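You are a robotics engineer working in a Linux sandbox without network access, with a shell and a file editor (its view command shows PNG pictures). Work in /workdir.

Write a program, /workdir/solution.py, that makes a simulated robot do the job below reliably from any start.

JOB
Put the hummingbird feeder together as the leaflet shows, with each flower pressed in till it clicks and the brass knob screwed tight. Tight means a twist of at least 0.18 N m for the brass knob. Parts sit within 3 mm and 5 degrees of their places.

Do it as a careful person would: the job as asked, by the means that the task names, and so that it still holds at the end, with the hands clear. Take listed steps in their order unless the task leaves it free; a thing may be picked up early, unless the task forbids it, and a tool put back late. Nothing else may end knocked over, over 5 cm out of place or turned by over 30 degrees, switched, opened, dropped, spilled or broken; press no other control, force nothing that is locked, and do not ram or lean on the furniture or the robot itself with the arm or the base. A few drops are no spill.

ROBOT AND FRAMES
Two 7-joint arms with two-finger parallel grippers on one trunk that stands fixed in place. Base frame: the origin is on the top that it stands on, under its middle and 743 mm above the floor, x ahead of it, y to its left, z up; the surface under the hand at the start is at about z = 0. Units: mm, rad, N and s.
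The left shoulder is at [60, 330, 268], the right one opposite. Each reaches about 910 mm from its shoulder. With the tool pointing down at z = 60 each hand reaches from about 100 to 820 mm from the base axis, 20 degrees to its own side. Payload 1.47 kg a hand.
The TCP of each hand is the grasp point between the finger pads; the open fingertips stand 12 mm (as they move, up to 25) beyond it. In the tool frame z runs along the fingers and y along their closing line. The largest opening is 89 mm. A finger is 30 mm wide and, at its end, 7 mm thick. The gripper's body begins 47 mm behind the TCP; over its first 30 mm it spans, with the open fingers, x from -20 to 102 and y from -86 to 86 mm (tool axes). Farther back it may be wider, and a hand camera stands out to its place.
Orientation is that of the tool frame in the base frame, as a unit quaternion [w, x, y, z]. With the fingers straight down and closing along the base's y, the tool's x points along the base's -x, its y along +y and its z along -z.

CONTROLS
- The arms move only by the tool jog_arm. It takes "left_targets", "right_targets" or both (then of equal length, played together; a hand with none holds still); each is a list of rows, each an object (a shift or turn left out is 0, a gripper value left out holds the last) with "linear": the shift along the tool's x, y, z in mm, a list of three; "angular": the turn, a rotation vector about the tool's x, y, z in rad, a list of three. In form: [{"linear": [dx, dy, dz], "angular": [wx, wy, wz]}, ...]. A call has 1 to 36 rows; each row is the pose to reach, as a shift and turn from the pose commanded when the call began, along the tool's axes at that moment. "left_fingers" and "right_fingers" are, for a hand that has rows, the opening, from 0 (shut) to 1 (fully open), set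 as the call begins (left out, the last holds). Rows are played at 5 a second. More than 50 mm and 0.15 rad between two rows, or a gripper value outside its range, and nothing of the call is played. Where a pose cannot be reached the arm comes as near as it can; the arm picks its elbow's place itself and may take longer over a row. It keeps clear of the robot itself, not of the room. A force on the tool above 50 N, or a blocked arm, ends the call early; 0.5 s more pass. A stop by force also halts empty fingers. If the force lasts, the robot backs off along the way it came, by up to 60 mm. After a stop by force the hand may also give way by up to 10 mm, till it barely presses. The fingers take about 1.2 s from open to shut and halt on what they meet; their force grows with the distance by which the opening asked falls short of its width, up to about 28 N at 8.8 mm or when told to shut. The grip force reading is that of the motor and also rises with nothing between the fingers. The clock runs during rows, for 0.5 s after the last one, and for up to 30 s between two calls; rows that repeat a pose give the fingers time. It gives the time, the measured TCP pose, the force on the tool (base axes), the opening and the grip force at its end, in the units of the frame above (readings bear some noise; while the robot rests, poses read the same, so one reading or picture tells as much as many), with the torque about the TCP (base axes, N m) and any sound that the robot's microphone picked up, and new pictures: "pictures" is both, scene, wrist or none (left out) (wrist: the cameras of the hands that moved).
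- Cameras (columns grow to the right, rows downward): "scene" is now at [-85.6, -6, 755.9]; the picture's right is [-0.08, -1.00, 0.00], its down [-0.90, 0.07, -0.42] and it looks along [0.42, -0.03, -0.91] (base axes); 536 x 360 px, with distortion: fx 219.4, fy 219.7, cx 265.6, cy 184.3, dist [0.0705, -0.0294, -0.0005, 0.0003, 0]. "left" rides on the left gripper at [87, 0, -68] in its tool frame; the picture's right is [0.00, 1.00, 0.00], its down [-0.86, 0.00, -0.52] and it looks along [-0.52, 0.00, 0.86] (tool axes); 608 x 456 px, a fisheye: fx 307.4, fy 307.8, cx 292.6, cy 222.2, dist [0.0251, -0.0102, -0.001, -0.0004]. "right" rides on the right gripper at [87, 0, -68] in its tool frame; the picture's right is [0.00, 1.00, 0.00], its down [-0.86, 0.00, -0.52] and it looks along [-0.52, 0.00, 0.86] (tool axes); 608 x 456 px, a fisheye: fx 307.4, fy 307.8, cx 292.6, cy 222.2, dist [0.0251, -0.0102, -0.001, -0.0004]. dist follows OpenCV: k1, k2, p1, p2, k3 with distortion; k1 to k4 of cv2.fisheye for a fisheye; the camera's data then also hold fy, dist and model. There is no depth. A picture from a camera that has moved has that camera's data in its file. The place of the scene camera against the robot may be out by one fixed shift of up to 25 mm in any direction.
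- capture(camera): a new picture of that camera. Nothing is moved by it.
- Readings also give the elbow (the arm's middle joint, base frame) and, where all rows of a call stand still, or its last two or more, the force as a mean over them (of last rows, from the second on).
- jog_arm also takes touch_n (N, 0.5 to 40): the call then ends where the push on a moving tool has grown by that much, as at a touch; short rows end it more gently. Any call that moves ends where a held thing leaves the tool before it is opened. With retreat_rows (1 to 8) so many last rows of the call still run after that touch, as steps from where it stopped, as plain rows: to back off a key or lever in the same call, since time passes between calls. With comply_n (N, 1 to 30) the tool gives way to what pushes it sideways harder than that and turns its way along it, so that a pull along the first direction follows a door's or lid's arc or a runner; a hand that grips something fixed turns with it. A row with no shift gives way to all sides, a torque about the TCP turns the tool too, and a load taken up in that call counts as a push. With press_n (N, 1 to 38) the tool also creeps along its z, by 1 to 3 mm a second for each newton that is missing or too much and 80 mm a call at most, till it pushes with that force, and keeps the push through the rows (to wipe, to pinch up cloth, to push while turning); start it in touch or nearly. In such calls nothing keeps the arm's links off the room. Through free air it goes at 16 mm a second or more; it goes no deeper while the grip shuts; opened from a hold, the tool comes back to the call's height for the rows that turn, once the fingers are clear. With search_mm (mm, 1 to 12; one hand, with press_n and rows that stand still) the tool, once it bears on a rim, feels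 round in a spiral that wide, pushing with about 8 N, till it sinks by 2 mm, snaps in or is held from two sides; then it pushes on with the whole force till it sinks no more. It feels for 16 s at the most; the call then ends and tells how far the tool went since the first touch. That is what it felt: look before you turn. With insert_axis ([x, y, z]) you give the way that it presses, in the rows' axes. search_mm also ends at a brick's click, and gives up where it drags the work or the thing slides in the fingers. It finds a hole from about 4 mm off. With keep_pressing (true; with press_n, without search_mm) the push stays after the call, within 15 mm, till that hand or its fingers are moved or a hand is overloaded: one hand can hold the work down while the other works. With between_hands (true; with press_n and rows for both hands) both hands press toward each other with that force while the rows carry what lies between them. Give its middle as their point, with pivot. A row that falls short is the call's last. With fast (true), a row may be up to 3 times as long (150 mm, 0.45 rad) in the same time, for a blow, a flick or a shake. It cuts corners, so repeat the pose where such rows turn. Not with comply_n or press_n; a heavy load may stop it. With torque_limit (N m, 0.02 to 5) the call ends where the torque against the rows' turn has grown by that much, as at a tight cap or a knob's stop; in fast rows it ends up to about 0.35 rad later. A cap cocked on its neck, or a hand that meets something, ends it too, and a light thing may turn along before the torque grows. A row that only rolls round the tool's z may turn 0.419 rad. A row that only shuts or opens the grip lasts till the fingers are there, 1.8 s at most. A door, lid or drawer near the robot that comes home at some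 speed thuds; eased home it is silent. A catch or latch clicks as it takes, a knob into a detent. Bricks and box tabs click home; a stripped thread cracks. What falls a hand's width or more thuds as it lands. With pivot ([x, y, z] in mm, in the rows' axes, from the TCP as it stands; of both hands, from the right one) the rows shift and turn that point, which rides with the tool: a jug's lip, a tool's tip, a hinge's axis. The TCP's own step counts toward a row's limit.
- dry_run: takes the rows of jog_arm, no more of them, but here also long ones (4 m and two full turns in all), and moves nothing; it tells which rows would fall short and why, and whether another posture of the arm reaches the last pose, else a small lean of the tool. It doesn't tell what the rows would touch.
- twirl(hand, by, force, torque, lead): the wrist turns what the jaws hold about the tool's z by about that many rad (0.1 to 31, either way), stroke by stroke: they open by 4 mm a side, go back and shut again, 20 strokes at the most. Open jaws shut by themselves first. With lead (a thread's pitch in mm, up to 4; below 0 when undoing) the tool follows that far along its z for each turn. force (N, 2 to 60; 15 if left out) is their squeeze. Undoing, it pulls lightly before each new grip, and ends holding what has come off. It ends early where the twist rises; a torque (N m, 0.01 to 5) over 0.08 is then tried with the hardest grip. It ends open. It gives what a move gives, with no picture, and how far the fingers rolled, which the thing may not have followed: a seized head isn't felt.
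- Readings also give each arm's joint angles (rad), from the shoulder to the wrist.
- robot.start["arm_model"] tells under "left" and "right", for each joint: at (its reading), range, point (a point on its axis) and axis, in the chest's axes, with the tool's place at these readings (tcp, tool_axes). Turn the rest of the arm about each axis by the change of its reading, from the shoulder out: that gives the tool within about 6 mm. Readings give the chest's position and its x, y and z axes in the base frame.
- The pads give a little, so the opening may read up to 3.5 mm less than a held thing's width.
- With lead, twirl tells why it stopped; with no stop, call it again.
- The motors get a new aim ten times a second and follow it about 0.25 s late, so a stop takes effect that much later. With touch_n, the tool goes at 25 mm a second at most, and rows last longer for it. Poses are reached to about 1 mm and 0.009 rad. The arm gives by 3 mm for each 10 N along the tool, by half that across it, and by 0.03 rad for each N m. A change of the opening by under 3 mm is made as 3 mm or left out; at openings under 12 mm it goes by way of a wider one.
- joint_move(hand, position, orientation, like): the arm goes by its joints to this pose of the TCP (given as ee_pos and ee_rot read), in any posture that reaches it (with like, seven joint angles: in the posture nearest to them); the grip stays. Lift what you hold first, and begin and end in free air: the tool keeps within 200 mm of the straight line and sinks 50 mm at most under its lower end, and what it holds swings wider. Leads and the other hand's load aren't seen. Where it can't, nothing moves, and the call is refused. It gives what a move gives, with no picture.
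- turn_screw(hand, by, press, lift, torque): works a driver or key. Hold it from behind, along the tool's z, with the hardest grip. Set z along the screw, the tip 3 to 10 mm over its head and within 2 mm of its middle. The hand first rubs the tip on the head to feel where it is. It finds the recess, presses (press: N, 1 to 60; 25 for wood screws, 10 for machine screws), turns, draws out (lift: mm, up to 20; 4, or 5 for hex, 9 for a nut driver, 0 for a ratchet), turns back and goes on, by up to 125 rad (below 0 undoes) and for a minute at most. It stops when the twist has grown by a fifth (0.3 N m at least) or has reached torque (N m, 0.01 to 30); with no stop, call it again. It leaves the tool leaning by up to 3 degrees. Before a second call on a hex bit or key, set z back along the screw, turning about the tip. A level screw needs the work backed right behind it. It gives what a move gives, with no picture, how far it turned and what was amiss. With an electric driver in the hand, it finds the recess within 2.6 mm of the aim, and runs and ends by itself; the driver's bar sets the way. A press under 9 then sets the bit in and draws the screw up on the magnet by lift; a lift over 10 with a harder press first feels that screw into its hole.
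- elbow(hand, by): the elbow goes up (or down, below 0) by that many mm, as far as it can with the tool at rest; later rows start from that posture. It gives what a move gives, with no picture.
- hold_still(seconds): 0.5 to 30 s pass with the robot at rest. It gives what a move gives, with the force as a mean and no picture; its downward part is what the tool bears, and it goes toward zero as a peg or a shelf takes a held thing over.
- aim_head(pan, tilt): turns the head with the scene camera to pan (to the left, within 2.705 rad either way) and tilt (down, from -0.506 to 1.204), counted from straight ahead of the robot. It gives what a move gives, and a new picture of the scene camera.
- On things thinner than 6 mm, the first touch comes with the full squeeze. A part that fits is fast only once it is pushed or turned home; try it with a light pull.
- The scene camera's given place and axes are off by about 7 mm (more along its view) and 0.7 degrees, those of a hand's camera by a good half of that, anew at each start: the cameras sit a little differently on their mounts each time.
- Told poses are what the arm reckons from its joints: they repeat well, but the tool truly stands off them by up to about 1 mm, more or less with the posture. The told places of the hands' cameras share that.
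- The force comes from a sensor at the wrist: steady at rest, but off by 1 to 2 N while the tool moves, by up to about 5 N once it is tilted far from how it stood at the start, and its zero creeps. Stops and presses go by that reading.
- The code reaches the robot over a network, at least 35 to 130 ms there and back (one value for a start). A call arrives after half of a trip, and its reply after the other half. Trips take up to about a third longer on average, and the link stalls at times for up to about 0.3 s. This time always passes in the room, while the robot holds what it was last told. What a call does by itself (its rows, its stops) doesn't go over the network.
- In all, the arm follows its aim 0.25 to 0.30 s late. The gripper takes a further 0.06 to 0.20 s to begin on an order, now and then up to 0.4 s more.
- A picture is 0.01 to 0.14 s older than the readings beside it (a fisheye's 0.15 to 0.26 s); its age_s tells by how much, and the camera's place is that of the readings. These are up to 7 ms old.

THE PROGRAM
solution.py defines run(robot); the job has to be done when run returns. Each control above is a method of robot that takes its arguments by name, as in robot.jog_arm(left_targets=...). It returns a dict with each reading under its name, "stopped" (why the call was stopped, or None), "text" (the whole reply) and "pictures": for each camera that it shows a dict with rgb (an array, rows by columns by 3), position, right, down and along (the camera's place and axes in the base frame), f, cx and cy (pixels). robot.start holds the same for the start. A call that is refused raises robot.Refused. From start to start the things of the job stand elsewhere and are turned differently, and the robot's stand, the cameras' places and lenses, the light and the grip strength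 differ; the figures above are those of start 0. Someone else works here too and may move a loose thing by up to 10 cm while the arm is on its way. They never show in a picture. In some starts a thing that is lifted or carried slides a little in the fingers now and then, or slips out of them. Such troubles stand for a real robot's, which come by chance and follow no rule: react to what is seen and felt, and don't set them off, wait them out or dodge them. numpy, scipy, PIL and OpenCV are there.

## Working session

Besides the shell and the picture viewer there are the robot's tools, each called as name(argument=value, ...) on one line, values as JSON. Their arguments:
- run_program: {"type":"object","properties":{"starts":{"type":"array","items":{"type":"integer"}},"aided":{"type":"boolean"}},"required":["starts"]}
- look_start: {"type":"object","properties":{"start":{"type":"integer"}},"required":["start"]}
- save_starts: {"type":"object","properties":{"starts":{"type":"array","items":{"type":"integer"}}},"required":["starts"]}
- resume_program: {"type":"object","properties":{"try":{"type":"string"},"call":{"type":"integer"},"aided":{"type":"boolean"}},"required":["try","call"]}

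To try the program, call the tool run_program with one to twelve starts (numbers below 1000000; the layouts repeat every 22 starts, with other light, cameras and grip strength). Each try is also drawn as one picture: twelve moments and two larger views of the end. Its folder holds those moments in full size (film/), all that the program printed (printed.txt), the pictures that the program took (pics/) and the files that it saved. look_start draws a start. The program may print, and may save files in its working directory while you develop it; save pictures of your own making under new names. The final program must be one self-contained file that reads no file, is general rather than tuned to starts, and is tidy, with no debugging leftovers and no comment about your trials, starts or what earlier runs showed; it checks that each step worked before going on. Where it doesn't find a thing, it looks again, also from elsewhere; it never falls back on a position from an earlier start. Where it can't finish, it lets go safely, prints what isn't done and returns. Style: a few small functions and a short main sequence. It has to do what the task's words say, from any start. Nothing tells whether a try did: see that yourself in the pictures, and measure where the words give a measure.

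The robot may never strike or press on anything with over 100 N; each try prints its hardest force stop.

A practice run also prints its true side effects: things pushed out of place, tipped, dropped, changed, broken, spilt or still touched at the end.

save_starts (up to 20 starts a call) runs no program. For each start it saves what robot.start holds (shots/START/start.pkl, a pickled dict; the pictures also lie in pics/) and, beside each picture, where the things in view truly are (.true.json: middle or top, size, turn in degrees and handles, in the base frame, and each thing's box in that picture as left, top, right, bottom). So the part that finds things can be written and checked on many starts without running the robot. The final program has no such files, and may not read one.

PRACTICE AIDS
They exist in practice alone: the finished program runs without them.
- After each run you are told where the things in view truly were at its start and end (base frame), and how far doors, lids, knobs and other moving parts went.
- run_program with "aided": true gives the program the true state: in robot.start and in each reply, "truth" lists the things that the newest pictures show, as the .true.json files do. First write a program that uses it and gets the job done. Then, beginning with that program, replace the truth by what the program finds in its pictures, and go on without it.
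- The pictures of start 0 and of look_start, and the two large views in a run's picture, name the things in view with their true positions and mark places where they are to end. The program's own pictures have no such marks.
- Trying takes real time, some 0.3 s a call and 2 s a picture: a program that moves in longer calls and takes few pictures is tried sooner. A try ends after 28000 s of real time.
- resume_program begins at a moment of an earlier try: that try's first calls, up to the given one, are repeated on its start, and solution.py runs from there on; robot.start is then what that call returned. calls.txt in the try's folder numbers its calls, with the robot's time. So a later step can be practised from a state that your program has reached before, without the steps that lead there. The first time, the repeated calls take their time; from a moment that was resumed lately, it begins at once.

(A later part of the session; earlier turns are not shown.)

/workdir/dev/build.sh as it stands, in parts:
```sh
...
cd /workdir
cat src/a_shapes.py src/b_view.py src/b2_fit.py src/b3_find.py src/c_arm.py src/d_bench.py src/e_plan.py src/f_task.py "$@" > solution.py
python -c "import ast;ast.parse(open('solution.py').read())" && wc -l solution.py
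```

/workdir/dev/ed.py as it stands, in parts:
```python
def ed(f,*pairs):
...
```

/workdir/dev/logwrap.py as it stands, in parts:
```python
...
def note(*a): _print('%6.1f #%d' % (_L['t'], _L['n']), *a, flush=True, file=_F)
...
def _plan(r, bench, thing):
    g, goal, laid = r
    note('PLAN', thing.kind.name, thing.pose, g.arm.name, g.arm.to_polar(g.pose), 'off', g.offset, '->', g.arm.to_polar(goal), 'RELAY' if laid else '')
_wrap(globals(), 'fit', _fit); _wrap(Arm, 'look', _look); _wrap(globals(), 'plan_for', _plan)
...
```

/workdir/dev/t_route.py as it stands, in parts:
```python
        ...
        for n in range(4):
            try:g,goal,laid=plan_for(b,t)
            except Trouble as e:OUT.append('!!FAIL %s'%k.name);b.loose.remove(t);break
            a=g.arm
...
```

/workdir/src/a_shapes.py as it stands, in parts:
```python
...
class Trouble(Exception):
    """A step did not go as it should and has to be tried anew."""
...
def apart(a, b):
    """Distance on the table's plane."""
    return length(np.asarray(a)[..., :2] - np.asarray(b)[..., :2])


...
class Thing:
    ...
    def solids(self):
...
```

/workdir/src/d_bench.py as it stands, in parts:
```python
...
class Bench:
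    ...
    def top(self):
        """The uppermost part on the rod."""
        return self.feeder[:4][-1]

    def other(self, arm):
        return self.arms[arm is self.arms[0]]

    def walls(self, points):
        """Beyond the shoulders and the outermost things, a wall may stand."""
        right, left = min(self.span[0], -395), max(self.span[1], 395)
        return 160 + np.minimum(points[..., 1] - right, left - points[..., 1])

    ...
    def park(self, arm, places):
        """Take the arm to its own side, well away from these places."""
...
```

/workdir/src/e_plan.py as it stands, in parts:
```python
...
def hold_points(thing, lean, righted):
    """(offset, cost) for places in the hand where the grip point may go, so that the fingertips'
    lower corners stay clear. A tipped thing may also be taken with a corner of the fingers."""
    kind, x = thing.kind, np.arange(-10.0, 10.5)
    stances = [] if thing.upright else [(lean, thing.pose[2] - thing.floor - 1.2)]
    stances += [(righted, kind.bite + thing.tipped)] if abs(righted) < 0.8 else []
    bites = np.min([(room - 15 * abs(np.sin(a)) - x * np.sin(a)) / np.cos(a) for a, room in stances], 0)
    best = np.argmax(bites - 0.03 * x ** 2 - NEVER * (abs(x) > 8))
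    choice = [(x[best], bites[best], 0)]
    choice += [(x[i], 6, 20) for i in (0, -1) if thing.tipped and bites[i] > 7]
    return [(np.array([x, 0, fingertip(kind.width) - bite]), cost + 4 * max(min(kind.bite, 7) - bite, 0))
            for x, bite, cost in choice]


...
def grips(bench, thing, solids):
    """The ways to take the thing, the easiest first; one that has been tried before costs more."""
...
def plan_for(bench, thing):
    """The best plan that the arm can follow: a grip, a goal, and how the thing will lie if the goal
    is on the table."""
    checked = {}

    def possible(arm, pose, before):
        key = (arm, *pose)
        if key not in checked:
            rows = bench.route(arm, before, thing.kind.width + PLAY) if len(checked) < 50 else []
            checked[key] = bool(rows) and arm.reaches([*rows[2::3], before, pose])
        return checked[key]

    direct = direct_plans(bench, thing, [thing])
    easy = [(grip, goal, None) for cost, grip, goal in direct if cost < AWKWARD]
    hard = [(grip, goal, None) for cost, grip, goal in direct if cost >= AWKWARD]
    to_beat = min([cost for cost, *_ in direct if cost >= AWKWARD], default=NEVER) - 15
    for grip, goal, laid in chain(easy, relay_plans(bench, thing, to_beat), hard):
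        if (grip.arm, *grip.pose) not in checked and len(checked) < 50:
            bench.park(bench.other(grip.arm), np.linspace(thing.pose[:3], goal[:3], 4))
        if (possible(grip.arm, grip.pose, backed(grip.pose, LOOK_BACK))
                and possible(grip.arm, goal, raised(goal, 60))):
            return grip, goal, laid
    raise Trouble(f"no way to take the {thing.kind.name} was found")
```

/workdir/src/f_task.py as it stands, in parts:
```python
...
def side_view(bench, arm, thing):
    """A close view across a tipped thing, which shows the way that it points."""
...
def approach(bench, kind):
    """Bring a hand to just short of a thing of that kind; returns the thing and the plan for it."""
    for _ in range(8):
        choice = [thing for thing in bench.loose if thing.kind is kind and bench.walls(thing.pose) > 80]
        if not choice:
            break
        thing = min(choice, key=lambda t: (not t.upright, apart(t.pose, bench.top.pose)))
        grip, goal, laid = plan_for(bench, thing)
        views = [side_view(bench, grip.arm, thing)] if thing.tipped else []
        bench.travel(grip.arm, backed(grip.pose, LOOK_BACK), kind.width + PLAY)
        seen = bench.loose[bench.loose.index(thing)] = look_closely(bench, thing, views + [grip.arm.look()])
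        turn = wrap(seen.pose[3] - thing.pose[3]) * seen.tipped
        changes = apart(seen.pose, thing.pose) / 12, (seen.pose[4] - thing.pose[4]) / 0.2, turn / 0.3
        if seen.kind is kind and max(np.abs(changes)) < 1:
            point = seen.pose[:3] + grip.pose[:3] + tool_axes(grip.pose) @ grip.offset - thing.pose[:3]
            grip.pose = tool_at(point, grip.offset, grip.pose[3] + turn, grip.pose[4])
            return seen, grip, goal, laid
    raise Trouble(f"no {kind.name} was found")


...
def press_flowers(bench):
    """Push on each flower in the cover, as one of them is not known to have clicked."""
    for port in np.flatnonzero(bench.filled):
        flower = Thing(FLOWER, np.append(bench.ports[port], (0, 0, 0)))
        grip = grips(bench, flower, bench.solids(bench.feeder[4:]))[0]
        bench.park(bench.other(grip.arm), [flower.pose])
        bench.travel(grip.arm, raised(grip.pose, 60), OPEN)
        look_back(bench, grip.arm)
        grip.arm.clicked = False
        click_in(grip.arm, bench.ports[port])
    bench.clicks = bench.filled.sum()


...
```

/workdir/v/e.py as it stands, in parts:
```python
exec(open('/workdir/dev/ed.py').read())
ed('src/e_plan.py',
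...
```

```bash
cd /workdir && export OMP_NUM_THREADS=1 && python - <<'E'
exec(open('dev/ed.py').read())
ed('src/e_plan.py', "choice += [(x[i], 6, 20) for", "choice += [(x[i], 6, 60) for")
ed('src/f_task.py',
"""        grip = grips(bench, flower, bench.solids(bench.feeder[4:]))[0]
        bench.park(bench.other(grip.arm), [flower.pose])
""",
"""        grip = next(iter(grips(bench, flower, bench.solids(bench.feeder[4:]))), None)
        if not grip:
            raise Trouble("a flower in the cover cannot be reached")
        bench.park(bench.other(grip.arm), [flower.pose])
""")
E
dev/build.sh dev/logwrap.py; (python dev/t_plan.py 2 10 11 12 > /tmp/a.txt 2>&1 &  python dev/t_plan.py 15 20 9 17 > /tmp/b.txt 2>&1; wait); cat /tmp/a.txt /tmp/b.txt
```

```text
1432 solution.py
2 5s l4 l4 r4 l31 r35 r35 r44 r45 
   flower58@331,215 l r288 y2.3 l-0.25 c30/101 [-6. 16.] -> r569 y0.0 l0.76  r4 
10 3s l0 l0 r0 l36 l30 l35 l48 l41 
   flower58@428,310 l r378 y-0.0 l-0.45 c19/99 [-2. 18.] -> r463 y0.8 l0.56  r0 
11 3s r4 r4 r4 r32 l34 r35 r43 
   flower180@456,21 l r504 y0.0 l-0.25 c33/-1 [ 4. 26.] -> r465 y0.0 l1.08 RELAY [ 275. -110.] 
   flower58@275,-110 r r304 y1.3 l0.25 c11/88 [ 6. 16.] -> r229 y-0.2 l-0.76  
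   flower180@179,93 l r267 y0.0 l-0.25 c33/-1 [ 4. 26.] -> r502 y0.0 l1.08 RELAY [ 350. -110.] 
   flower58@350,-110 l r536 y0.0 l-0.25 c2/94 [-6. 16.] -> r647 y-0.3 l0.76  r4 
12 3s l7 r2 r15 r30 r32 r32 r44 r43 
   flower58@92,-64 l r409 y0.4 l-0.25 c98/162 [-10.  19.] -> r478 y-0.5 l-0.25 RELAY [350. -35.] 
   flower58@350,-35 r r408 y1.0 l0.72 c44/96 [-3. 17.] -> r585 y0.2 l-0.29  
   brass knob0@574,8 r r616 y0.0 l-0.25 c23/-1 [ 4. 22.] -> r415 y0.0 l-0.25 RELAY [350. -35.] r2 
15 6s r1 r1 r1 r30 r32 r34 r35 l43 
   flower180@459,100 l r463 y0.0 l-0.25 c33/-1 [ 4. 26.] -> r477 y0.0 l1.08 RELAY [350. -80.] 
   flower58@350,-80 r r382 y1.5 l0.25 c13/110 [ 6. 16.] -> r272 y-0.7 l-0.76  r1 
20 3s r4 r4 
   cover0@822,60 l r807 y0.0 l0.50 c5/22 [-8. 16.] -> r618 y0.0 l0.50  r32 l32 r35 r46 r57 
   flower180@225,171 l r231 y0.0 l-0.25 c33/-1 [ 4. 26.] -> r477 y0.0 l1.08 RELAY [350. -80.] 
   flower58@350,-80 l r512 y0.0 l-0.45 c5/75 [-2. 18.] -> r608 y0.0 l0.56  l5 
9 3s r2 r2 r2 
   flower0@108,-220 r r119 y0.0 l-0.45 c4/41 [ 8. 16.] -> r306 y-0.3 l-0.45  l33 r33 l48 r45 l46 r2 
17 7s r5 r5 r5 r35 l36 l62 r45 l47 r51 r5 
```

```bash
cd /workdir && export OMP_NUM_THREADS=1 && python - <<'E'
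exec(open('dev/ed.py').read())
ed('src/e_plan.py',
"""    is on the table.\"\"\"
    checked = {}
""", """    is on the table. None if there is no such plan.\"\"\"
    checked = {}
""",
"""    raise Trouble(f"no way to take the {thing.kind.name} was found")
""",
"""    return None


def choose(bench, kind):
    \"\"\"The easiest loose thing of that kind that can be taken, and the plan for it.\"\"\"
    choice = [thing for thing in bench.loose if thing.kind is kind and bench.walls(thing.pose) > 80]
    for thing in sorted(choice, key=lambda t: (not t.upright, apart(t.pose, bench.top.pose))):
        plan = plan_for(bench, thing)
        if plan:
            return thing, *plan
    raise Trouble(f"no way to take the {kind.name} was found" if choice else f"no {kind.name} was found")
""")
ed('src/f_task.py',
("        choice = [thing for thing in bench.loose", "        views = [side_view("), "        thing, grip, goal, laid = choose(bench, kind)\n")
ed('dev/logwrap.py', "    g, goal, laid = r\n", "    if not r: return note('NO PLAN', thing.kind.name, thing.pose)\n    g, goal, laid = r\n")
ed('dev/t_plan.py', """            try:g,goal,laid=plan_for(b,t)
            except Trouble as e:""", """            try:g,goal,laid=plan_for(b,t)
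            except TypeError as e:""")
E
dev/build.sh dev/logwrap.py; python dev/names.py; python --version; grep -n "plan_for" dev/t_route.py; cp -r src dev/src_014
```

```text
1439 solution.py
UNDEFINED top self
unused: []
Python 3.13.15
35:            try:g,goal,laid=plan_for(b,t)
```

run_program(starts=[26,32,39,42,34,38,33,24,15,20,36,43], aided=true)

```text
start 26: the program ran to its end; ended at 762 s after 333 calls; force stops 0; side effects: none; picture: runs/015_start26/film.png
truly, at the start (base frame, mm): feeder foot middle [561.0, -96.0, 84.0], turned -84.0 degrees; ant moat middle [506.0, 91.0, 17.0], turned -24.0 degrees; nectar basin middle [346.0, -32.0, 17.0], turned 171.0 degrees; feeder cover middle [764.0, -14.0, 17.0], turned -7.0 degrees; feeder flower middle [290.0, -201.0, 13.0], turned 25.0 degrees; feeder flower middle [345.0, 289.0, 13.0], turned 129.0 degrees; feeder flower middle [105.0, -143.0, 13.0], turned -71.0 degrees; feeder flower middle [241.0, 178.0, 13.0], turned 128.0 degrees; feeder flower middle [82.0, -91.0, 13.0], turned -92.0 degrees; feeder flower middle [118.0, 169.0, 13.0], turned 28.0 degrees; brass knob middle [789.0, -160.0, 13.0], turned -127.0 degrees; flower holder middle [185.0, 20.0, 9.0], turned 0.0 degrees; leaflet middle [598.0, 283.0, 133.0], turned -1.0 degrees
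truly, at the end (base frame, mm): feeder foot middle [561.0, -96.0, 84.0], turned -84.0 degrees; nectar basin middle [561.0, -96.0, 109.0], turned 150.0 degrees; feeder cover middle [561.0, -96.0, 137.0], turned -23.0 degrees; feeder flower middle [521.0, -126.0, 134.0], turned 20.0 degrees; feeder flower middle [515.0, -77.0, 134.0], turned -76.0 degrees; feeder flower middle [607.0, -116.0, 134.0], turned -154.0 degrees; feeder flower middle [555.0, -47.0, 134.0], turned 135.0 degrees; feeder flower middle [567.0, -146.0, 134.0], turned 141.0 degrees; feeder flower middle [601.0, -66.0, 134.0], turned -31.0 degrees; brass knob middle [561.0, -96.0, 166.0], turned -115.0 degrees; leaflet middle [598.0, 283.0, 133.0], turned -1.0 degrees
762: Done.
real 1859 s

start 32: the program ran to its end; ended at 693 s after 352 calls; force stops 0; side effects: none; picture: runs/015_start32/film.png
truly, at the start (base frame, mm): feeder foot middle [265.0, -60.0, 84.0], turned -93.0 degrees; ant moat middle [434.0, 146.0, 17.0], turned 21.0 degrees; nectar basin middle [300.0, 125.0, 17.0], turned -89.0 degrees; feeder cover middle [367.0, -317.0, 17.0], turned 82.0 degrees; feeder flower middle [423.0, 310.0, 10.0], turned 142.0 degrees; feeder flower middle [383.0, 425.0, 13.0], turned -54.0 degrees; feeder flower middle [533.0, 223.0, 13.0], turned 8.0 degrees; feeder flower middle [86.0, -56.0, 13.0], turned 55.0 degrees; feeder flower middle [501.0, 340.0, 13.0], turned 54.0 degrees; feeder flower middle [221.0, 409.0, 13.0], turned -16.0 degrees; brass knob middle [465.0, -478.0, 13.0], turned -133.0 degrees; flower holder middle [320.0, 315.0, 9.0], turned -90.0 degrees; leaflet middle [599.0, -56.0, 133.0], turned -93.0 degrees
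truly, at the end (base frame, mm): feeder foot middle [265.0, -60.0, 84.0], turned -93.0 degrees; nectar basin middle [265.0, -60.0, 109.0], turned -118.0 degrees; feeder cover middle [265.0, -60.0, 137.0], turned 124.0 degrees; feeder flower middle [315.0, -56.0, 134.0], turned 87.0 degrees; feeder flower middle [215.0, -63.0, 134.0], turned 144.0 degrees; feeder flower middle [237.0, -18.0, 134.0], turned -52.0 degrees; feeder flower middle [101.0, -126.0, 10.0], turned -2.0 degrees; feeder flower middle [293.0, -101.0, 134.0], turned -17.0 degrees; feeder flower middle [287.0, -15.0, 134.0], turned -161.0 degrees; brass knob middle [465.0, -478.0, 13.0], turned -133.0 degrees; flower holder middle [320.0, 315.0, 9.0], turned -90.0 degrees
200: A step failed: the fingers missed the flower.
484: A step failed: no flower was found.
525: A step failed: no flower was found.
584: A step failed: no flower was found.
636: A step failed: no flower was found.
693: A step failed: no flower was found.
tempt(next_step, bench, robot)
    ~~~~~~~^^^^^^^^^^^^^^^^^^^^^^^^^
  File "solution.py", line 1359, in attempt
    print(f"A step failed: {trouble}.")
    ~~~~~^^^^^^^^^^^^^^^^^^^^^^^^^^^^^^
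  File "solution.py", line 1381, in print
    if len(_troubles) > 5: raise RuntimeError('too many troubles')
                           ^^^^^^^^^^^^^^^^^^^^^^^^^^^^^^^^^^^^^^^
RuntimeError: too many troubles

real 1627 s

start 39: the program ran to its end; ended at 917 s after 406 calls; force stops 0; side effects: none; picture: runs/015_start39/film.png
truly, at the start (base frame, mm): feeder foot middle [234.0, -293.0, 84.0], turned 169.0 degrees; ant moat middle [368.0, -86.0, 17.0], turned -143.0 degrees; nectar basin middle [128.0, -101.0, 17.0], turned 92.0 degrees; feeder cover middle [259.0, -525.0, 17.0], turned 94.0 degrees; feeder flower middle [64.0, 54.0, 13.0], turned -170.0 degrees; feeder flower middle [434.0, 52.0, 13.0], turned -127.0 degrees; feeder flower middle [152.0, 133.0, 13.0], turned 35.0 degrees; feeder flower middle [377.0, 8.0, 13.0], turned 172.0 degrees; feeder flower middle [315.0, -162.0, 13.0], turned 29.0 degrees; feeder flower middle [442.0, 140.0, 13.0], turned -95.0 degrees; brass knob middle [109.0, -644.0, 13.0], turned 177.0 degrees; leaflet middle [566.0, -226.0, 133.0], turned -87.0 degrees; flower holder middle [270.0, 65.0, 9.0], turned -90.0 degrees
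truly, at the end (base frame, mm): feeder foot middle [234.0, -293.0, 84.0], turned 169.0 degrees; nectar basin middle [234.0, -292.0, 109.0], turned 31.0 degrees; feeder cover middle [234.0, -292.0, 137.0], turned 144.0 degrees; feeder flower middle [194.0, -263.0, 134.0], turned -128.0 degrees; feeder flower middle [280.0, -272.0, 134.0], turned -170.0 degrees; feeder flower middle [275.0, -322.0, 134.0], turned 54.0 degrees; feeder flower middle [239.0, -243.0, 134.0], turned -89.0 degrees; brass knob middle [234.0, -293.0, 166.0], turned -121.0 degrees
213: A step failed: the flower slipped out of the fingers.
634: A step failed: no way to take the brass knob was found.
916: Done.
real 2157 s

start 42: the program ran to its end; ended at 916 s after 391 calls; force stops 0; side effects: none; picture: runs/015_start42/film.png
truly, at the start (base frame, mm): feeder foot middle [567.0, -26.0, 84.0], turned -74.0 degrees; ant moat middle [392.0, 118.0, 17.0], turned 133.0 degrees; nectar basin middle [369.0, -73.0, 17.0], turned -86.0 degrees; feeder cover middle [822.0, 60.0, 17.0], turned -27.0 degrees; feeder flower middle [132.0, 179.0, 13.0], turned -78.0 degrees; feeder flower middle [315.0, -179.0, 13.0], turned 2.0 degrees; feeder flower middle [64.0, -149.0, 13.0], turned -112.0 degrees; feeder flower middle [296.0, 148.0, 13.0], turned 26.0 degrees; feeder flower middle [315.0, 43.0, 13.0], turned -113.0 degrees; feeder flower middle [225.0, 171.0, 13.0], turned -25.0 degrees; brass knob middle [596.0, 138.0, 13.0], turned 140.0 degrees; leaflet middle [485.0, 366.0, 133.0], turned 12.0 degrees; flower holder middle [185.0, 20.0, 9.0], turned 0.0 degrees
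truly, at the end (base frame, mm): feeder foot middle [567.0, -26.0, 84.0], turned -74.0 degrees; nectar basin middle [567.0, -26.0, 109.0], turned -94.0 degrees; feeder cover middle [567.0, -26.0, 137.0], turned -38.0 degrees; feeder flower middle [528.0, 5.0, 134.0], turned -16.0 degrees; feeder flower middle [574.0, 23.0, 134.0], turned -17.0 degrees; feeder flower middle [560.0, -76.0, 134.0], turned -124.0 degrees; feeder flower middle [606.0, -57.0, 134.0], turned -56.0 degrees; feeder flower middle [520.0, -45.0, 134.0], turned -135.0 degrees; feeder flower middle [613.0, -8.0, 134.0], turned 158.0 degrees; brass knob middle [567.0, -26.0, 166.0], turned 110.0 degrees; leaflet middle [485.0, 366.0, 133.0], turned 12.0 degrees
527: A step failed: the flower slipped out of the fingers.
604: A step failed: the flower slipped out of the fingers.
915: Done.
real 2195 s

start 34: the program ran to its end; ended at 1144 s after 534 calls; force stops 1, the hardest at 50 N; side effects: none; picture: runs/015_start34/film.png
truly, at the start (base frame, mm): feeder foot middle [548.0, -120.0, 84.0], turned 76.0 degrees; ant moat middle [621.0, 96.0, 17.0], turned -95.0 degrees; nectar basin middle [351.0, -91.0, 17.0], turned 179.0 degrees; feeder cover middle [795.0, -116.0, 17.0], turned 172.0 degrees; feeder flower middle [232.0, 270.0, 13.0], turned 138.0 degrees; feeder flower middle [343.0, 152.0, 13.0], turned 169.0 degrees; feeder flower middle [310.0, 34.0, 13.0], turned 121.0 degrees; feeder flower middle [320.0, 86.0, 13.0], turned 80.0 degrees; feeder flower middle [90.0, -58.0, 10.0], turned -94.0 degrees; feeder flower middle [156.0, -150.0, 13.0], turned -36.0 degrees; brass knob middle [574.0, 8.0, 13.0], turned 119.0 degrees; leaflet middle [621.0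, 305.0, 133.0], turned -3.0 degrees; flower holder middle [143.0, 44.0, 9.0], turned 7.0 degrees
truly, at the end (base frame, mm): feeder foot middle [548.0, -120.0, 84.0], turned 76.0 degrees; nectar basin middle [547.0, -120.0, 109.0], turned 164.0 degrees; feeder cover middle [548.0, -120.0, 137.0], turned -179.0 degrees; feeder flower middle [522.0, -77.0, 134.0], turned 40.0 degrees; feeder flower middle [572.0, -76.0, 134.0], turned 167.0 degrees; feeder flower middle [498.0, -121.0, 134.0], turned 80.0 degrees; feeder flower middle [574.0, -163.0, 134.0], turned -19.0 degrees; feeder flower middle [598.0, -119.0, 134.0], turned 88.0 degrees; feeder flower middle [524.0, -164.0, 134.0], turned -67.0 degrees; brass knob middle [548.0, -120.0, 166.0], turned 42.0 degrees; leaflet middle [621.0, 305.0, 133.0], turned -3.0 degrees
390: A step failed: stopped in row 1 (right hand): the force on the tool passed its limit at 50 N (the readings are
619: A step failed: the left hand did not get where it was sent.
812: A step failed: no brass knob was found.
1144: Done.
real 2443 s

start 38: the program ran to its end; ended at 966 s after 461 calls; force stops 0; side effects: none; picture: runs/015_start38/film.png
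truly, at the start (base frame, mm): feeder foot middle [198.0, -164.0, 84.0], turned 178.0 degrees; ant moat middle [88.0, 42.0, 17.0], turned -93.0 degrees; nectar basin middle [388.0, -153.0, 17.0], turned -64.0 degrees; feeder cover middle [290.0, -401.0, 17.0], turned -102.0 degrees; feeder flower middle [226.0, -13.0, 13.0], turned 119.0 degrees; feeder flower middle [462.0, 324.0, 13.0], turned -173.0 degrees; feeder flower middle [268.0, 85.0, 13.0], turned -149.0 degrees; feeder flower middle [365.0, 312.0, 13.0], turned -85.0 degrees; feeder flower middle [449.0, 198.0, 13.0], turned 30.0 degrees; feeder flower middle [455.0, 74.0, 13.0], turned 156.0 degrees; brass knob middle [345.0, -575.0, 13.0], turned -19.0 degrees; leaflet middle [621.0, -263.0, 133.0], turned -85.0 degrees; flower holder middle [320.0, 215.0, 9.0], turned -90.0 degrees
truly, at the end (base frame, mm): feeder foot middle [198.0, -164.0, 84.0], turned 178.0 degrees; ant moat middle [198.0, -164.0, 75.0], turned 83.0 degrees; nectar basin middle [199.0, -164.0, 109.0], turned -95.0 degrees; feeder cover middle [199.0, -164.0, 137.0], turned -46.0 degrees; feeder flower middle [247.0, -152.0, 134.0], turned 119.0 degrees; feeder flower middle [150.0, -176.0, 134.0], turned 138.0 degrees; feeder flower middle [164.0, -128.0, 134.0], turned -171.0 degrees; feeder flower middle [233.0, -200.0, 134.0], turned -101.0 degrees; feeder flower middle [212.0, -116.0, 134.0], turned -47.0 degrees; feeder flower middle [185.0, -212.0, 134.0], turned 169.0 degrees; brass knob middle [198.0, -164.0, 166.0], turned 41.0 degrees; flower holder middle [320.0, 215.0, 9.0], turned -90.0 degrees
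93: A step failed: the ant moat slipped out of the fingers.
183: A step failed: the left hand did not get where it was sent.
288: A step failed: the ant moat slipped out of the fingers.
965: Done.
real 2202 s

start 33: the program ran to its end; ended at 1149 s after 594 calls; force stops 0; side effects: none; picture: runs/015_start33/film.png
truly, at the start (base frame, mm): feeder foot middle [257.0, -308.0, 84.0], turned 82.0 degrees; ant moat middle [465.0, -164.0, 17.0], turned -70.0 degrees; nectar basin middle [186.0, -117.0, 17.0], turned 75.0 degrees; feeder cover middle [341.0, -526.0, 17.0], turned 177.0 degrees; feeder flower middle [517.0, 166.0, 13.0], turned -93.0 degrees; feeder flower middle [179.0, 93.0, 13.0], turned 20.0 degrees; feeder flower middle [310.0, 223.0, 13.0], turned 141.0 degrees; feeder flower middle [478.0, -365.0, 13.0], turned -49.0 degrees; feeder flower middle [190.0, 29.0, 13.0], turned 39.0 degrees; feeder flower middle [456.0, 21.0, 13.0], turned -175.0 degrees; brass knob middle [198.0, -508.0, 13.0], turned 119.0 degrees; leaflet middle [641.0, -339.0, 133.0], turned -91.0 degrees; flower holder middle [323.0, 74.0, 9.0], turned -88.0 degrees
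truly, at the end (base frame, mm): feeder foot middle [257.0, -308.0, 84.0], turned 82.0 degrees; nectar basin middle [257.0, -308.0, 109.0], turned 22.0 degrees; feeder cover middle [257.0, -308.0, 137.0], turned -149.0 degrees; feeder flower middle [300.0, -283.0, 134.0], turned -147.0 degrees; feeder flower middle [213.0, -284.0, 134.0], turned 166.0 degrees; feeder flower middle [214.0, -334.0, 134.0], turned 96.0 degrees; feeder flower middle [301.0, -333.0, 134.0], turned -5.0 degrees; feeder flower middle [256.0, -258.0, 134.0], turned 31.0 degrees; feeder flower middle [258.0, -358.0, 134.0], turned 148.0 degrees; brass knob middle [257.0, -308.0, 166.0], turned 142.0 degrees
815: A step failed: the flower slipped out of the fingers.
1148: Done.
real 2635 s

start 24: the program ran to its end; ended at 744 s after 324 calls; force stops 0; side effects: none; picture: runs/015_start24/film.png
truly, at the start (base frame, mm): feeder foot middle [237.0, -232.0, 84.0], turned -84.0 degrees; ant moat middle [449.0, -157.0, 17.0], turned -167.0 degrees; nectar basin middle [302.0, -47.0, 17.0], turned -85.0 degrees; feeder cover middle [274.0, -485.0, 17.0], turned 89.0 degrees; feeder flower middle [457.0, -74.0, 13.0], turned -109.0 degrees; feeder flower middle [459.0, 4.0, 13.0], turned 44.0 degrees; feeder flower middle [333.0, 209.0, 10.0], turned -1.0 degrees; feeder flower middle [130.0, 114.0, 13.0], turned -29.0 degrees; feeder flower middle [407.0, -262.0, 13.0], turned 131.0 degrees; feeder flower middle [125.0, -20.0, 13.0], turned 127.0 degrees; brass knob middle [243.0, -664.0, 13.0], turned -13.0 degrees; leaflet middle [641.0, -244.0, 133.0], turned -92.0 degrees; flower holder middle [312.0, 137.0, 9.0], turned -94.0 degrees
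truly, at the end (base frame, mm): feeder foot middle [237.0, -232.0, 84.0], turned -84.0 degrees; nectar basin middle [237.0, -232.0, 109.0], turned -139.0 degrees; feeder cover middle [237.0, -232.0, 137.0], turned 137.0 degrees; feeder flower middle [274.0, -266.0, 134.0], turned -172.0 degrees; feeder flower middle [189.0, -246.0, 134.0], turned 13.0 degrees; feeder flower middle [201.0, -198.0, 134.0], turned 150.0 degrees; feeder flower middle [226.0, -281.0, 134.0], turned -178.0 degrees; feeder flower middle [249.0, -183.0, 134.0], turned 104.0 degrees; feeder flower middle [285.0, -217.0, 134.0], turned 154.0 degrees; brass knob middle [237.0, -232.0, 166.0], turned 49.0 degrees; flower holder middle [312.0, 137.0, 9.0], turned -94.0 degrees
744: Done.
real 1804 s

start 15: the program ran to its end; ended at 784 s after 323 calls; force stops 0; side effects: none; picture: runs/015_start15/film.png
truly, at the start (base frame, mm): feeder foot middle [352.0, -267.0, 84.0], turned -78.0 degrees; ant moat middle [359.0, -73.0, 17.0], turned -43.0 degrees; nectar basin middle [170.0, -60.0, 17.0], turned 135.0 degrees; feeder cover middle [383.0, -478.0, 17.0], turned -84.0 degrees; feeder flower middle [459.0, 100.0, 13.0], turned -72.0 degrees; feeder flower middle [382.0, 230.0, 13.0], turned 46.0 degrees; feeder flower middle [396.0, 3.0, 13.0], turned -20.0 degrees; feeder flower middle [532.0, 48.0, 13.0], turned 8.0 degrees; feeder flower middle [119.0, 140.0, 13.0], turned 35.0 degrees; feeder flower middle [303.0, 217.0, 13.0], turned 142.0 degrees; brass knob middle [474.0, -637.0, 13.0], turned -121.0 degrees; flower holder middle [320.0, 115.0, 9.0], turned -90.0 degrees; leaflet middle [636.0, -221.0, 133.0], turned -92.0 degrees
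truly, at the end (base frame, mm): feeder foot middle [352.0, -267.0, 84.0], turned -78.0 degrees; nectar basin middle [353.0, -267.0, 109.0], turned 79.0 degrees; feeder cover middle [353.0, -267.0, 137.0], turned -43.0 degrees; feeder flower middle [305.0, -282.0, 134.0], turned 179.0 degrees; feeder flower middle [390.0, -301.0, 134.0], turned -29.0 degrees; feeder flower middle [400.0, -252.0, 134.0], turned -54.0 degrees; feeder flower middle [316.0, -233.0, 134.0], turned -55.0 degrees; feeder flower middle [342.0, -316.0, 134.0], turned 22.0 degrees; feeder flower middle [364.0, -218.0, 134.0], turned 126.0 degrees; brass knob middle [352.0, -267.0, 166.0], turned -102.0 degrees; flower holder middle [320.0, 115.0, 9.0], turned -90.0 degrees
170: A step failed: the fingers missed the cover.
783: Done.
real 1897 s

start 20: the program ran to its end; ended at 894 s after 369 calls; force stops 0; side effects: none; picture: runs/015_start20/film.png
truly, at the start (base frame, mm): feeder foot middle [567.0, -26.0, 84.0], turned -74.0 degrees; ant moat middle [392.0, 118.0, 17.0], turned 133.0 degrees; nectar basin middle [369.0, -73.0, 17.0], turned -86.0 degrees; feeder cover middle [822.0, 60.0, 17.0], turned -27.0 degrees; feeder flower middle [132.0, 179.0, 13.0], turned -78.0 degrees; feeder flower middle [315.0, -179.0, 13.0], turned 2.0 degrees; feeder flower middle [64.0, -149.0, 13.0], turned -112.0 degrees; feeder flower middle [296.0, 148.0, 13.0], turned 26.0 degrees; feeder flower middle [315.0, 43.0, 13.0], turned -113.0 degrees; feeder flower middle [225.0, 171.0, 13.0], turned -25.0 degrees; brass knob middle [596.0, 138.0, 13.0], turned 140.0 degrees; leaflet middle [485.0, 366.0, 133.0], turned 12.0 degrees; flower holder middle [185.0,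 20.0, 9.0], turned 0.0 degrees
truly, at the end (base frame, mm): feeder foot middle [567.0, -26.0, 84.0], turned -74.0 degrees; ant moat middle [567.0, -25.0, 75.0], turned 99.0 degrees; nectar basin middle [567.0, -26.0, 109.0], turned -90.0 degrees; feeder cover middle [566.0, -26.0, 137.0], turned -52.0 degrees; feeder flower middle [535.0, 14.0, 134.0], turned -38.0 degrees; feeder flower middle [585.0, 21.0, 134.0], turned -28.0 degrees; feeder flower middle [616.0, -18.0, 134.0], turned -141.0 degrees; feeder flower middle [597.0, -65.0, 134.0], turned -78.0 degrees; feeder flower middle [517.0, -33.0, 134.0], turned -145.0 degrees; feeder flower middle [548.0, -72.0, 134.0], turned -151.0 degrees; brass knob middle [567.0, -26.0, 166.0], turned 106.0 degrees; leaflet middle [485.0, 366.0, 133.0], turned 12.0 degrees
411: A step failed: the fingers missed the flower.
893: Done.
real 1996 s

start 36: the program ran to its end; ended at 656 s after 275 calls; force stops 0; side effects: none; picture: runs/015_start36/film.png
truly, at the start (base frame, mm): feeder foot middle [232.0, 273.0, 84.0], turned 175.0 degrees; ant moat middle [428.0, 235.0, 17.0], turned -45.0 degrees; nectar basin middle [304.0, 462.0, 17.0], turned -86.0 degrees; feeder cover middle [360.0, 36.0, 17.0], turned -50.0 degrees; feeder flower middle [281.0, 730.0, 13.0], turned -175.0 degrees; feeder flower middle [185.0, 707.0, 13.0], turned 162.0 degrees; feeder flower middle [481.0, 655.0, 13.0], turned 140.0 degrees; feeder flower middle [125.0, 617.0, 13.0], turned -18.0 degrees; feeder flower middle [380.0, 709.0, 13.0], turned -128.0 degrees; feeder flower middle [518.0, 496.0, 13.0], turned -7.0 degrees; brass knob middle [366.0, -167.0, 13.0], turned -9.0 degrees; leaflet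 middle [644.0, 248.0, 133.0], turned -89.0 degrees; flower holder middle [320.0, 615.0, 9.0], turned -90.0 degrees
truly, at the end (base frame, mm): feeder foot middle [232.0, 273.0, 84.0], turned 175.0 degrees; ant moat middle [232.0, 273.0, 75.0], turned -39.0 degrees; nectar basin middle [232.0, 273.0, 109.0], turned -135.0 degrees; feeder cover middle [232.0, 273.0, 137.0], turned -27.0 degrees; feeder flower middle [234.0, 223.0, 134.0], turned 62.0 degrees; feeder flower middle [230.0, 323.0, 134.0], turned 30.0 degrees; feeder flower middle [274.0, 300.0, 134.0], turned 113.0 degrees; feeder flower middle [277.0, 250.0, 134.0], turned -118.0 degrees; feeder flower middle [188.0, 296.0, 134.0], turned 110.0 degrees; feeder flower middle [190.0, 246.0, 134.0], turned -22.0 degrees; brass knob middle [232.0, 273.0, 166.0], turned -1.0 degrees; flower holder middle [320.0, 615.0, 9.0], turned -90.0 degrees
656: Done.
real 1637 s

start 43: the program ran to its end; ended at 465 s after 204 calls; force stops 0; side effects: none; picture: runs/015_start43/film.png
truly, at the start (base frame, mm): feeder foot middle [601.0, -146.0, 84.0], turned -176.0 degrees; ant moat middle [494.0, -1.0, 17.0], turned 0.0 degrees; nectar basin middle [398.0, -143.0, 17.0], turned -98.0 degrees; feeder cover middle [847.0, -50.0, 17.0], turned 86.0 degrees; feeder flower middle [84.0, -70.0, 13.0], turned -88.0 degrees; feeder flower middle [382.0, 170.0, 13.0], turned -166.0 degrees; feeder flower middle [515.0, 67.0, 13.0], turned -125.0 degrees; feeder flower middle [170.0, 213.0, 13.0], turned 65.0 degrees; feeder flower middle [135.0, -86.0, 13.0], turned 19.0 degrees; feeder flower middle [404.0, 93.0, 13.0], turned -120.0 degrees; brass knob middle [828.0, 90.0, 13.0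], turned -29.0 degrees; flower holder middle [235.0, -30.0, 9.0], turned 0.0 degrees; leaflet middle [648.0, 276.0, 133.0], turned 1.0 degrees
truly, at the end (base frame, mm): feeder foot middle [601.0, -146.0, 84.0], turned -176.0 degrees; nectar basin middle [600.0, -147.0, 109.0], turned -107.0 degrees; feeder cover middle [847.0, -50.0, 17.0], turned 86.0 degrees; feeder flower middle [84.0, -70.0, 13.0], turned -88.0 degrees; feeder flower middle [382.0, 170.0, 13.0], turned -166.0 degrees; feeder flower middle [515.0, 67.0, 13.0], turned -125.0 degrees; feeder flower middle [170.0, 213.0, 13.0], turned 65.0 degrees; feeder flower middle [135.0, -86.0, 13.0], turned 19.0 degrees; feeder flower middle [404.0, 93.0, 13.0], turned -120.0 degrees; brass knob middle [828.0, 90.0, 13.0], turned -29.0 degrees
148: A step failed: no way to take the cover was found.
186: A step failed: no way to take the cover was found.
260: A step failed: no way to take the cover was found.
329: A step failed: no way to take the cover was found.
392: A step failed: no way to take the cover was found.
464: A step failed: no way to take the cover was found.
tempt(next_step, bench, robot)
    ~~~~~~~^^^^^^^^^^^^^^^^^^^^^^^^^
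  File "solution.py", line 1359, in attempt
    print(f"A step failed: {trouble}.")
    ~~~~~^^^^^^^^^^^^^^^^^^^^^^^^^^^^^^
  File "solution.py", line 1381, in print
    if len(_troubles) > 5: raise RuntimeError('too many troubles')
                           ^^^^^^^^^^^^^^^^^^^^^^^^^^^^^^^^^^^^^^^
RuntimeError: too many troubles

real 1101 s
```

```bash
cd /workdir && cat dev/tr dev/lg; echo; W=230 dev/tr 015 43 "A step failed" 1 25 2; echo ------; W=230 dev/tr 015 39 "no way to" 1 14 1
```

```text
#!/bin/bash
# tr RUN START PATTERN NTH BEFORE [AFTER]
f=/workdir/runs/$(printf %03d $1)_start$2/dev.txt
n=$(grep -n "A step failed.*$3" $f | sed -n "$4p" | cut -d: -f1)
echo "== $2"; /workdir/dev/lg $1 $2 $((n-$5)) $((n+${6:-0})) | sed -E 's/ F \[-?0\.?[0-9]? -?0\.?[0-9]? -?[01]\.?[0-9]?\]//; s/^ ?[0-9.]+ #/#/'
#!/bin/bash
# lg RUN START FROM TO
f=/workdir/runs/$(printf %03d $1)_start$2; [ -f $f/dev.txt ] && f=$f/dev.txt || f=$f/printed.txt
sed -n "$3,$4p" $f | sed -E 's/the commanded pose.*//; s/stopped in row ([0-9]+) \((left|right) hand\): /STOP\1 /; s/the force on the tool changed by as much as was asked;/touch/; s/the (left|right) tool went since the first touch/went/; s/ \|? ?stops so far: [0-9]+//; s/it sank and bears again, or is held from two sides;/sank/; s/ +/ /g; s/\[ /[/g; s/ \]/]/g; s/jog //; s/ \. / /' | cut -c1-${W:-190}

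== 43
------
== 39
#188 fit cover [231.69 -290.4 144. -0.25 0. 0.21] 0.50 v [30] TRUE [230.0, -292.0, 137.0] tilt 0 yaw 154.0
#188 INSTALLED flower
#189 dry: right hand would fall short: row 12 (row 12: the arm would meet the robot's body; short by 12.0 mm and 0.0 rad; no clear posture reaches the last pose
#190 dry: right hand would fall short: row 12 (row 12: the arm would meet the robot's body; short by 20.0 mm and 0.0 rad; no clear posture reaches the last pose
#191 dry: right hand would fall short: row 12 (row 12: the arm would meet the robot's body; short by 23.0 mm and 0.0 rad; no clear posture reaches the last pose
#192 r 13 [217. -677.1 305.6] w 88.9 
#193 dry: left hand would fall short: row 12 (row 12: the arm would meet the robot's body; short by 10.0 mm and 0.0 rad; no clear posture reaches the last pose 
#194 dry: left hand would fall short: row 7, 8, 9, 10, 11, 12 (row 7: the arm would meet the robot's body; short by 9.0 mm and 0.646 rad; no clear posture reach
#195 dry: left hand would fall short: row 7, 8, 9, 10, 11, 12 (row 7: the arm would meet the robot's body; short by 9.0 mm and 0.628 rad; no clear posture reach
#196 dry: right hand would fall short: row 12 (row 12: the arm would meet the robot's body; short by 12.0 mm and 0.0 rad; no clear posture reaches the last pose
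#197 dry: right hand would fall short: row 7, 8, 9, 10, 11, 12 (row 7: the arm would meet the robot's body; short by 21.0 mm and 1.03 rad; no clear posture reac
#198 dry: left hand would fall short: row 7, 8, 9, 10, 11, 12 (row 7: the arm would meet the robot's body; short by 9.0 mm and 0.646 rad; no clear posture reach
#199 dry: left hand would fall short: row 7, 8, 9, 10, 11, 12 (row 7: the arm would meet the robot's body; short by 9.0 mm and 0.611 rad; no clear posture reach
#200 dry: right hand would fall short: row 7, 8, 9, 10, 11, 12 (row 7: the arm would meet the robot's body; short by 21.0 mm and 1.012 rad; another posture of t
#200 A step failed: no way to take the flower was found.
#201 l 8 fingers=1.0 [473.8 348.3 309.1] w 88.9 grep: /workdir/runs/013_start43/dev.txt: No such file or directory
sed: invalid option -- '2'
Usage: sed [OPTION]... {script-only-if-no-other-script} [input-file]...

  -n, --quiet, --silent
                 suppress automatic printing of pattern space
      --debug
                 annotate program execution
  -e script, --expression=script
                 add the script to the commands to be executed
  -f script-file, --file=script-file
                 add the contents of script-file to the commands to be executed
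  --follow-symlinks
                 follow symlinks when processing in place
  -i[SUFFIX], --in-place[=SUFFIX]
                 edit files in place (makes backup if SUFFIX supplied)
  -l N, --line-length=N
                 specify the desired line-wrap length for the 'l' command
  --posix
                 disable all GNU extensions.
  -E, -r, --regexp-extended
                 use extended regular expressions in the script
                 (for portability use POSIX -E).
  -s, --separate
                 consider files as separate rather than as a single,
                 continuous long stream.
      --sandbox
                 operate in sandbox mode (disable e/r/w commands).
  -u, --unbuffered
                 load minimal amounts of data from the input files and flush
                 the output buffers more often
  -z, --null-data
                 separate lines by NUL characters
      --help     display this help and exit
      --version  output version information and exit

If no -e, --expression, -f, or --file option is given, then the first
non-option argument is taken as the sed script to interpret.  All
remaining arguments are names of input files; if no input files are
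specified, then the standard input is read.

GNU sed home page: <https://www.gnu.org/software/sed/>.
General help using GNU software: <https://www.gnu.org/gethelp/>.
```

```bash
cd /workdir && W=200 dev/tr 015 32 "A step failed" 1 14 0; grep -n "fit flower\|SURVEY\|failed" runs/015_start32/dev.txt | cut -c1-190 | sed -n 1,50p
```

```text
== 32
26:  46.0 #28   fit flower [534.1  222.14  21.    -0.34   0.     0.13] 0.71 v [2, 3, 0] TRUE [533.0, 223.0, 13.0] tilt 0 yaw 8.0
27:  46.0 #28   fit flower [502.4  339.58  21.    -0.04   0.     0.65] 0.63 v [3, 4, 2] TRUE [501.0, 340.0, 13.0] tilt 0 yaw 54.0
28:  46.0 #28   fit flower [384.5  424.8   21.     0.15   0.     1.05] 0.54 v [4, 3, 2] TRUE [383.0, 425.0, 13.0] tilt 0 yaw -54.0
29:  46.0 #28   fit flower [ 87.01 -57.4   21.     0.22   0.     0.46] 0.61 v [1, 6, 7] TRUE [86.0, -56.0, 13.0] tilt 0 yaw 55.0
30:  46.0 #28   fit flower [223.39 409.29  21.    -0.26   0.    -0.32] 0.64 v [4, 3, 6] TRUE [221.0, 409.0, 13.0] tilt 0 yaw -16.0
32:  46.0 #28   fit flower [430.67 308.44  14.84  -0.11   1.01  -0.05] 0.56 v [3, 2, 0] TRUE [423.0, 310.0, 10.0] tilt 58 yaw 142.0
33:  46.0 #28   fit flower holder [321.66 314.19   0.     0.17   0.     1.4 ] 0.52 v [4, 3, 2] TRUE [320.0, 315.0, 9.0] tilt 0 yaw -90.0
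34:  46.0 #28 SURVEY Leaflet(foot=array([504.87, -51.25,   0.  ]), facing=np.float64(3.090672653589793)) [array([-1.34,  4.06,  0.68, -0.  ,  0.  , -0.  ]), array([ 5.09,  1.27, -4.24,  0.  
114: 194.0 #92   fit flower [ 86.23 -56.77  21.    -0.17   0.     0.83] 0.66 v [19] TRUE [86.0, -56.0, 13.0] tilt 0 yaw 55.0
118: 200.9 #95 A step failed: the fingers missed the flower.
138: 240.3 #123   fit flower [532.96 221.99  21.    -0.19   0.     0.02] 0.72 v [22, 20, 23] TRUE [533.0, 223.0, 13.0] tilt 0 yaw 8.0
139: 240.3 #123   fit flower [384.12 424.69  21.    -0.11   0.     0.09] 0.54 v [24, 23, 25] TRUE [383.0, 425.0, 13.0] tilt 0 yaw -54.0
140: 240.3 #123   fit flower [222.97 408.11  21.     0.19   0.     0.47] 0.56 v [24, 23, 22] TRUE [221.0, 409.0, 13.0] tilt 0 yaw -16.0
141: 240.3 #123   fit flower [502.   339.23  21.    -0.35   0.     0.96] 0.65 v [23, 22, 24] TRUE [501.0, 340.0, 13.0] tilt 0 yaw 54.0
143: 240.3 #123   fit flower [429.95 308.58  14.84  -0.17   1.01   0.07] 0.45 v [23, 22, 24] TRUE [423.0, 310.0, 10.0] tilt 58 yaw 142.0
145: 240.3 #123   fit flower holder [320.58 312.45   0.    -0.25   0.     1.82] 0.50 v [24, 22, 21] TRUE [320.0, 315.0, 9.0] tilt 0 yaw -90.0
146: 240.3 #123 SURVEY Leaflet(foot=array([505.15, -49.46,   0.  ]), facing=np.float64(3.093356959690218)) [array([-1.34,  4.06,  0.68, -0.  ,  0.  , -0.  ]), array([ 5.09,  1.27, -4.24,  0.
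150: 271.7 #128   fit flower [533.37 222.83  21.     0.32   0.     0.75] 0.68 v [30] TRUE [533.0, 223.0, 13.0] tilt 0 yaw 8.0
174: 308.2 #150   fit flower [502.44 338.95  21.    -0.01   0.     0.64] 0.73 v [33] TRUE [501.0, 340.0, 13.0] tilt 0 yaw 54.0
198: 345.8 #172   fit flower [222.22 408.45  21.    -0.13   0.     0.81] 0.67 v [36] TRUE [221.0, 409.0, 13.0] tilt 0 yaw -16.0
224: 402.0 #196   fit flower [384.06 424.95  21.    -0.07   0.     0.08] 0.71 v [39] TRUE [383.0, 425.0, 13.0] tilt 0 yaw -54.0
251: 446.8 #222   fit flower [430.37 309.91  14.84   6.09   1.01   0.1 ] 0.58 v [42, 43] TRUE [423.0, 310.0, 10.0] tilt 58 yaw 142.0
274: 484.5 #241 A step failed: no flower was found.
295: 525.5 #269   fit flower holder [321.38 315.58   0.     0.18   0.     1.4 ] 0.50 v [50, 49, 48] TRUE [320.0, 315.0, 9.0] tilt 0 yaw -90.0
296: 525.5 #269 SURVEY Leaflet(foot=array([505.24, -50.6 ,   0.  ]), facing=np.float64(3.095952653589793)) [array([-1.34,  4.06,  0.68, -0.  ,  0.  , -0.  ]), array([ 5.09,  1.27, -4.24,  0.
297: 525.5 #269 A step failed: no flower was found.
319: 584.3 #297   fit flower holder [321.48 315.08   0.    -0.03   0.     1.6 ] 0.49 v [61, 60, 59] TRUE [320.0, 315.0, 9.0] tilt 0 yaw -90.0
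320: 584.3 #297 SURVEY Leaflet(foot=array([505.24, -50.6 ,   0.  ]), facing=np.float64(3.095952653589793)) [array([-1.34,  4.06,  0.68, -0.  ,  0.  , -0.  ]), array([ 5.09,  1.27, -4.24,  0.
321: 584.3 #297 A step failed: no flower was found.
343: 636.5 #325   fit flower holder [321.18 312.16   0.     0.28   0.     1.29] 0.51 v [71, 69, 68] TRUE [320.0, 315.0, 9.0] tilt 0 yaw -90.0
344: 636.5 #325 SURVEY Leaflet(foot=array([505.15, -49.46,   0.  ]), facing=np.float64(3.093356959690218)) [array([-1.34,  4.06,  0.68, -0.  ,  0.  , -0.  ]), array([ 5.09,  1.27, -4.24,  0.
345: 636.5 #325 A step failed: no flower was found.
366: 693.3 #352   fit flower holder [321.48 315.13   0.    -0.01   0.     1.58] 0.51 v [81, 80, 79] TRUE [320.0, 315.0, 9.0] tilt 0 yaw -90.0
367: 693.3 #352 SURVEY Leaflet(foot=array([505.24, -50.6 ,   0.  ]), facing=np.float64(3.095952653589793)) [array([-1.34,  4.06,  0.68, -0.  ,  0.  , -0.  ]), array([ 5.09,  1.27, -4.24,  0.
368: 693.3 #352 A step failed: no flower was found.
396:    print(f"A step failed: {trouble}.")sed: invalid option -- '1'
Usage: sed [OPTION]... {script-only-if-no-other-script} [input-file]...

  -n, --quiet, --silent
                 suppress automatic printing of pattern space
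      --debug
                 annotate program execution
  -e script, --expression=script
                 add the script to the commands to be executed
  -f script-file, --file=script-file
                 add the contents of script-file to the commands to be executed
  --follow-symlinks
                 follow symlinks when processing in place
  -i[SUFFIX], --in-place[=SUFFIX]
                 edit files in place (makes backup if SUFFIX supplied)
  -l N, --line-length=N
                 specify the desired line-wrap length for the 'l' command
  --posix
                 disable all GNU extensions.
  -E, -r, --regexp-extended
                 use extended regular expressions in the script
                 (for portability use POSIX -E).
  -s, --separate
                 consider files as separate rather than as a single,
                 continuous long stream.
      --sandbox
                 operate in sandbox mode (disable e/r/w commands).
  -u, --unbuffered
                 load minimal amounts of data from the input files and flush
                 the output buffers more often
  -z, --null-data
                 separate lines by NUL characters
      --help     display this help and exit
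      --version  output version information and exit

If no -e, --expression, -f, or --file option is given, then the first
non-option argument is taken as the sed script to interpret.  All
remaining arguments are names of input files; if no input files are
specified, then the standard input is read.

GNU sed home page: <https://www.gnu.org/software/sed/>.
General help using GNU software: <https://www.gnu.org/gethelp/>.
```

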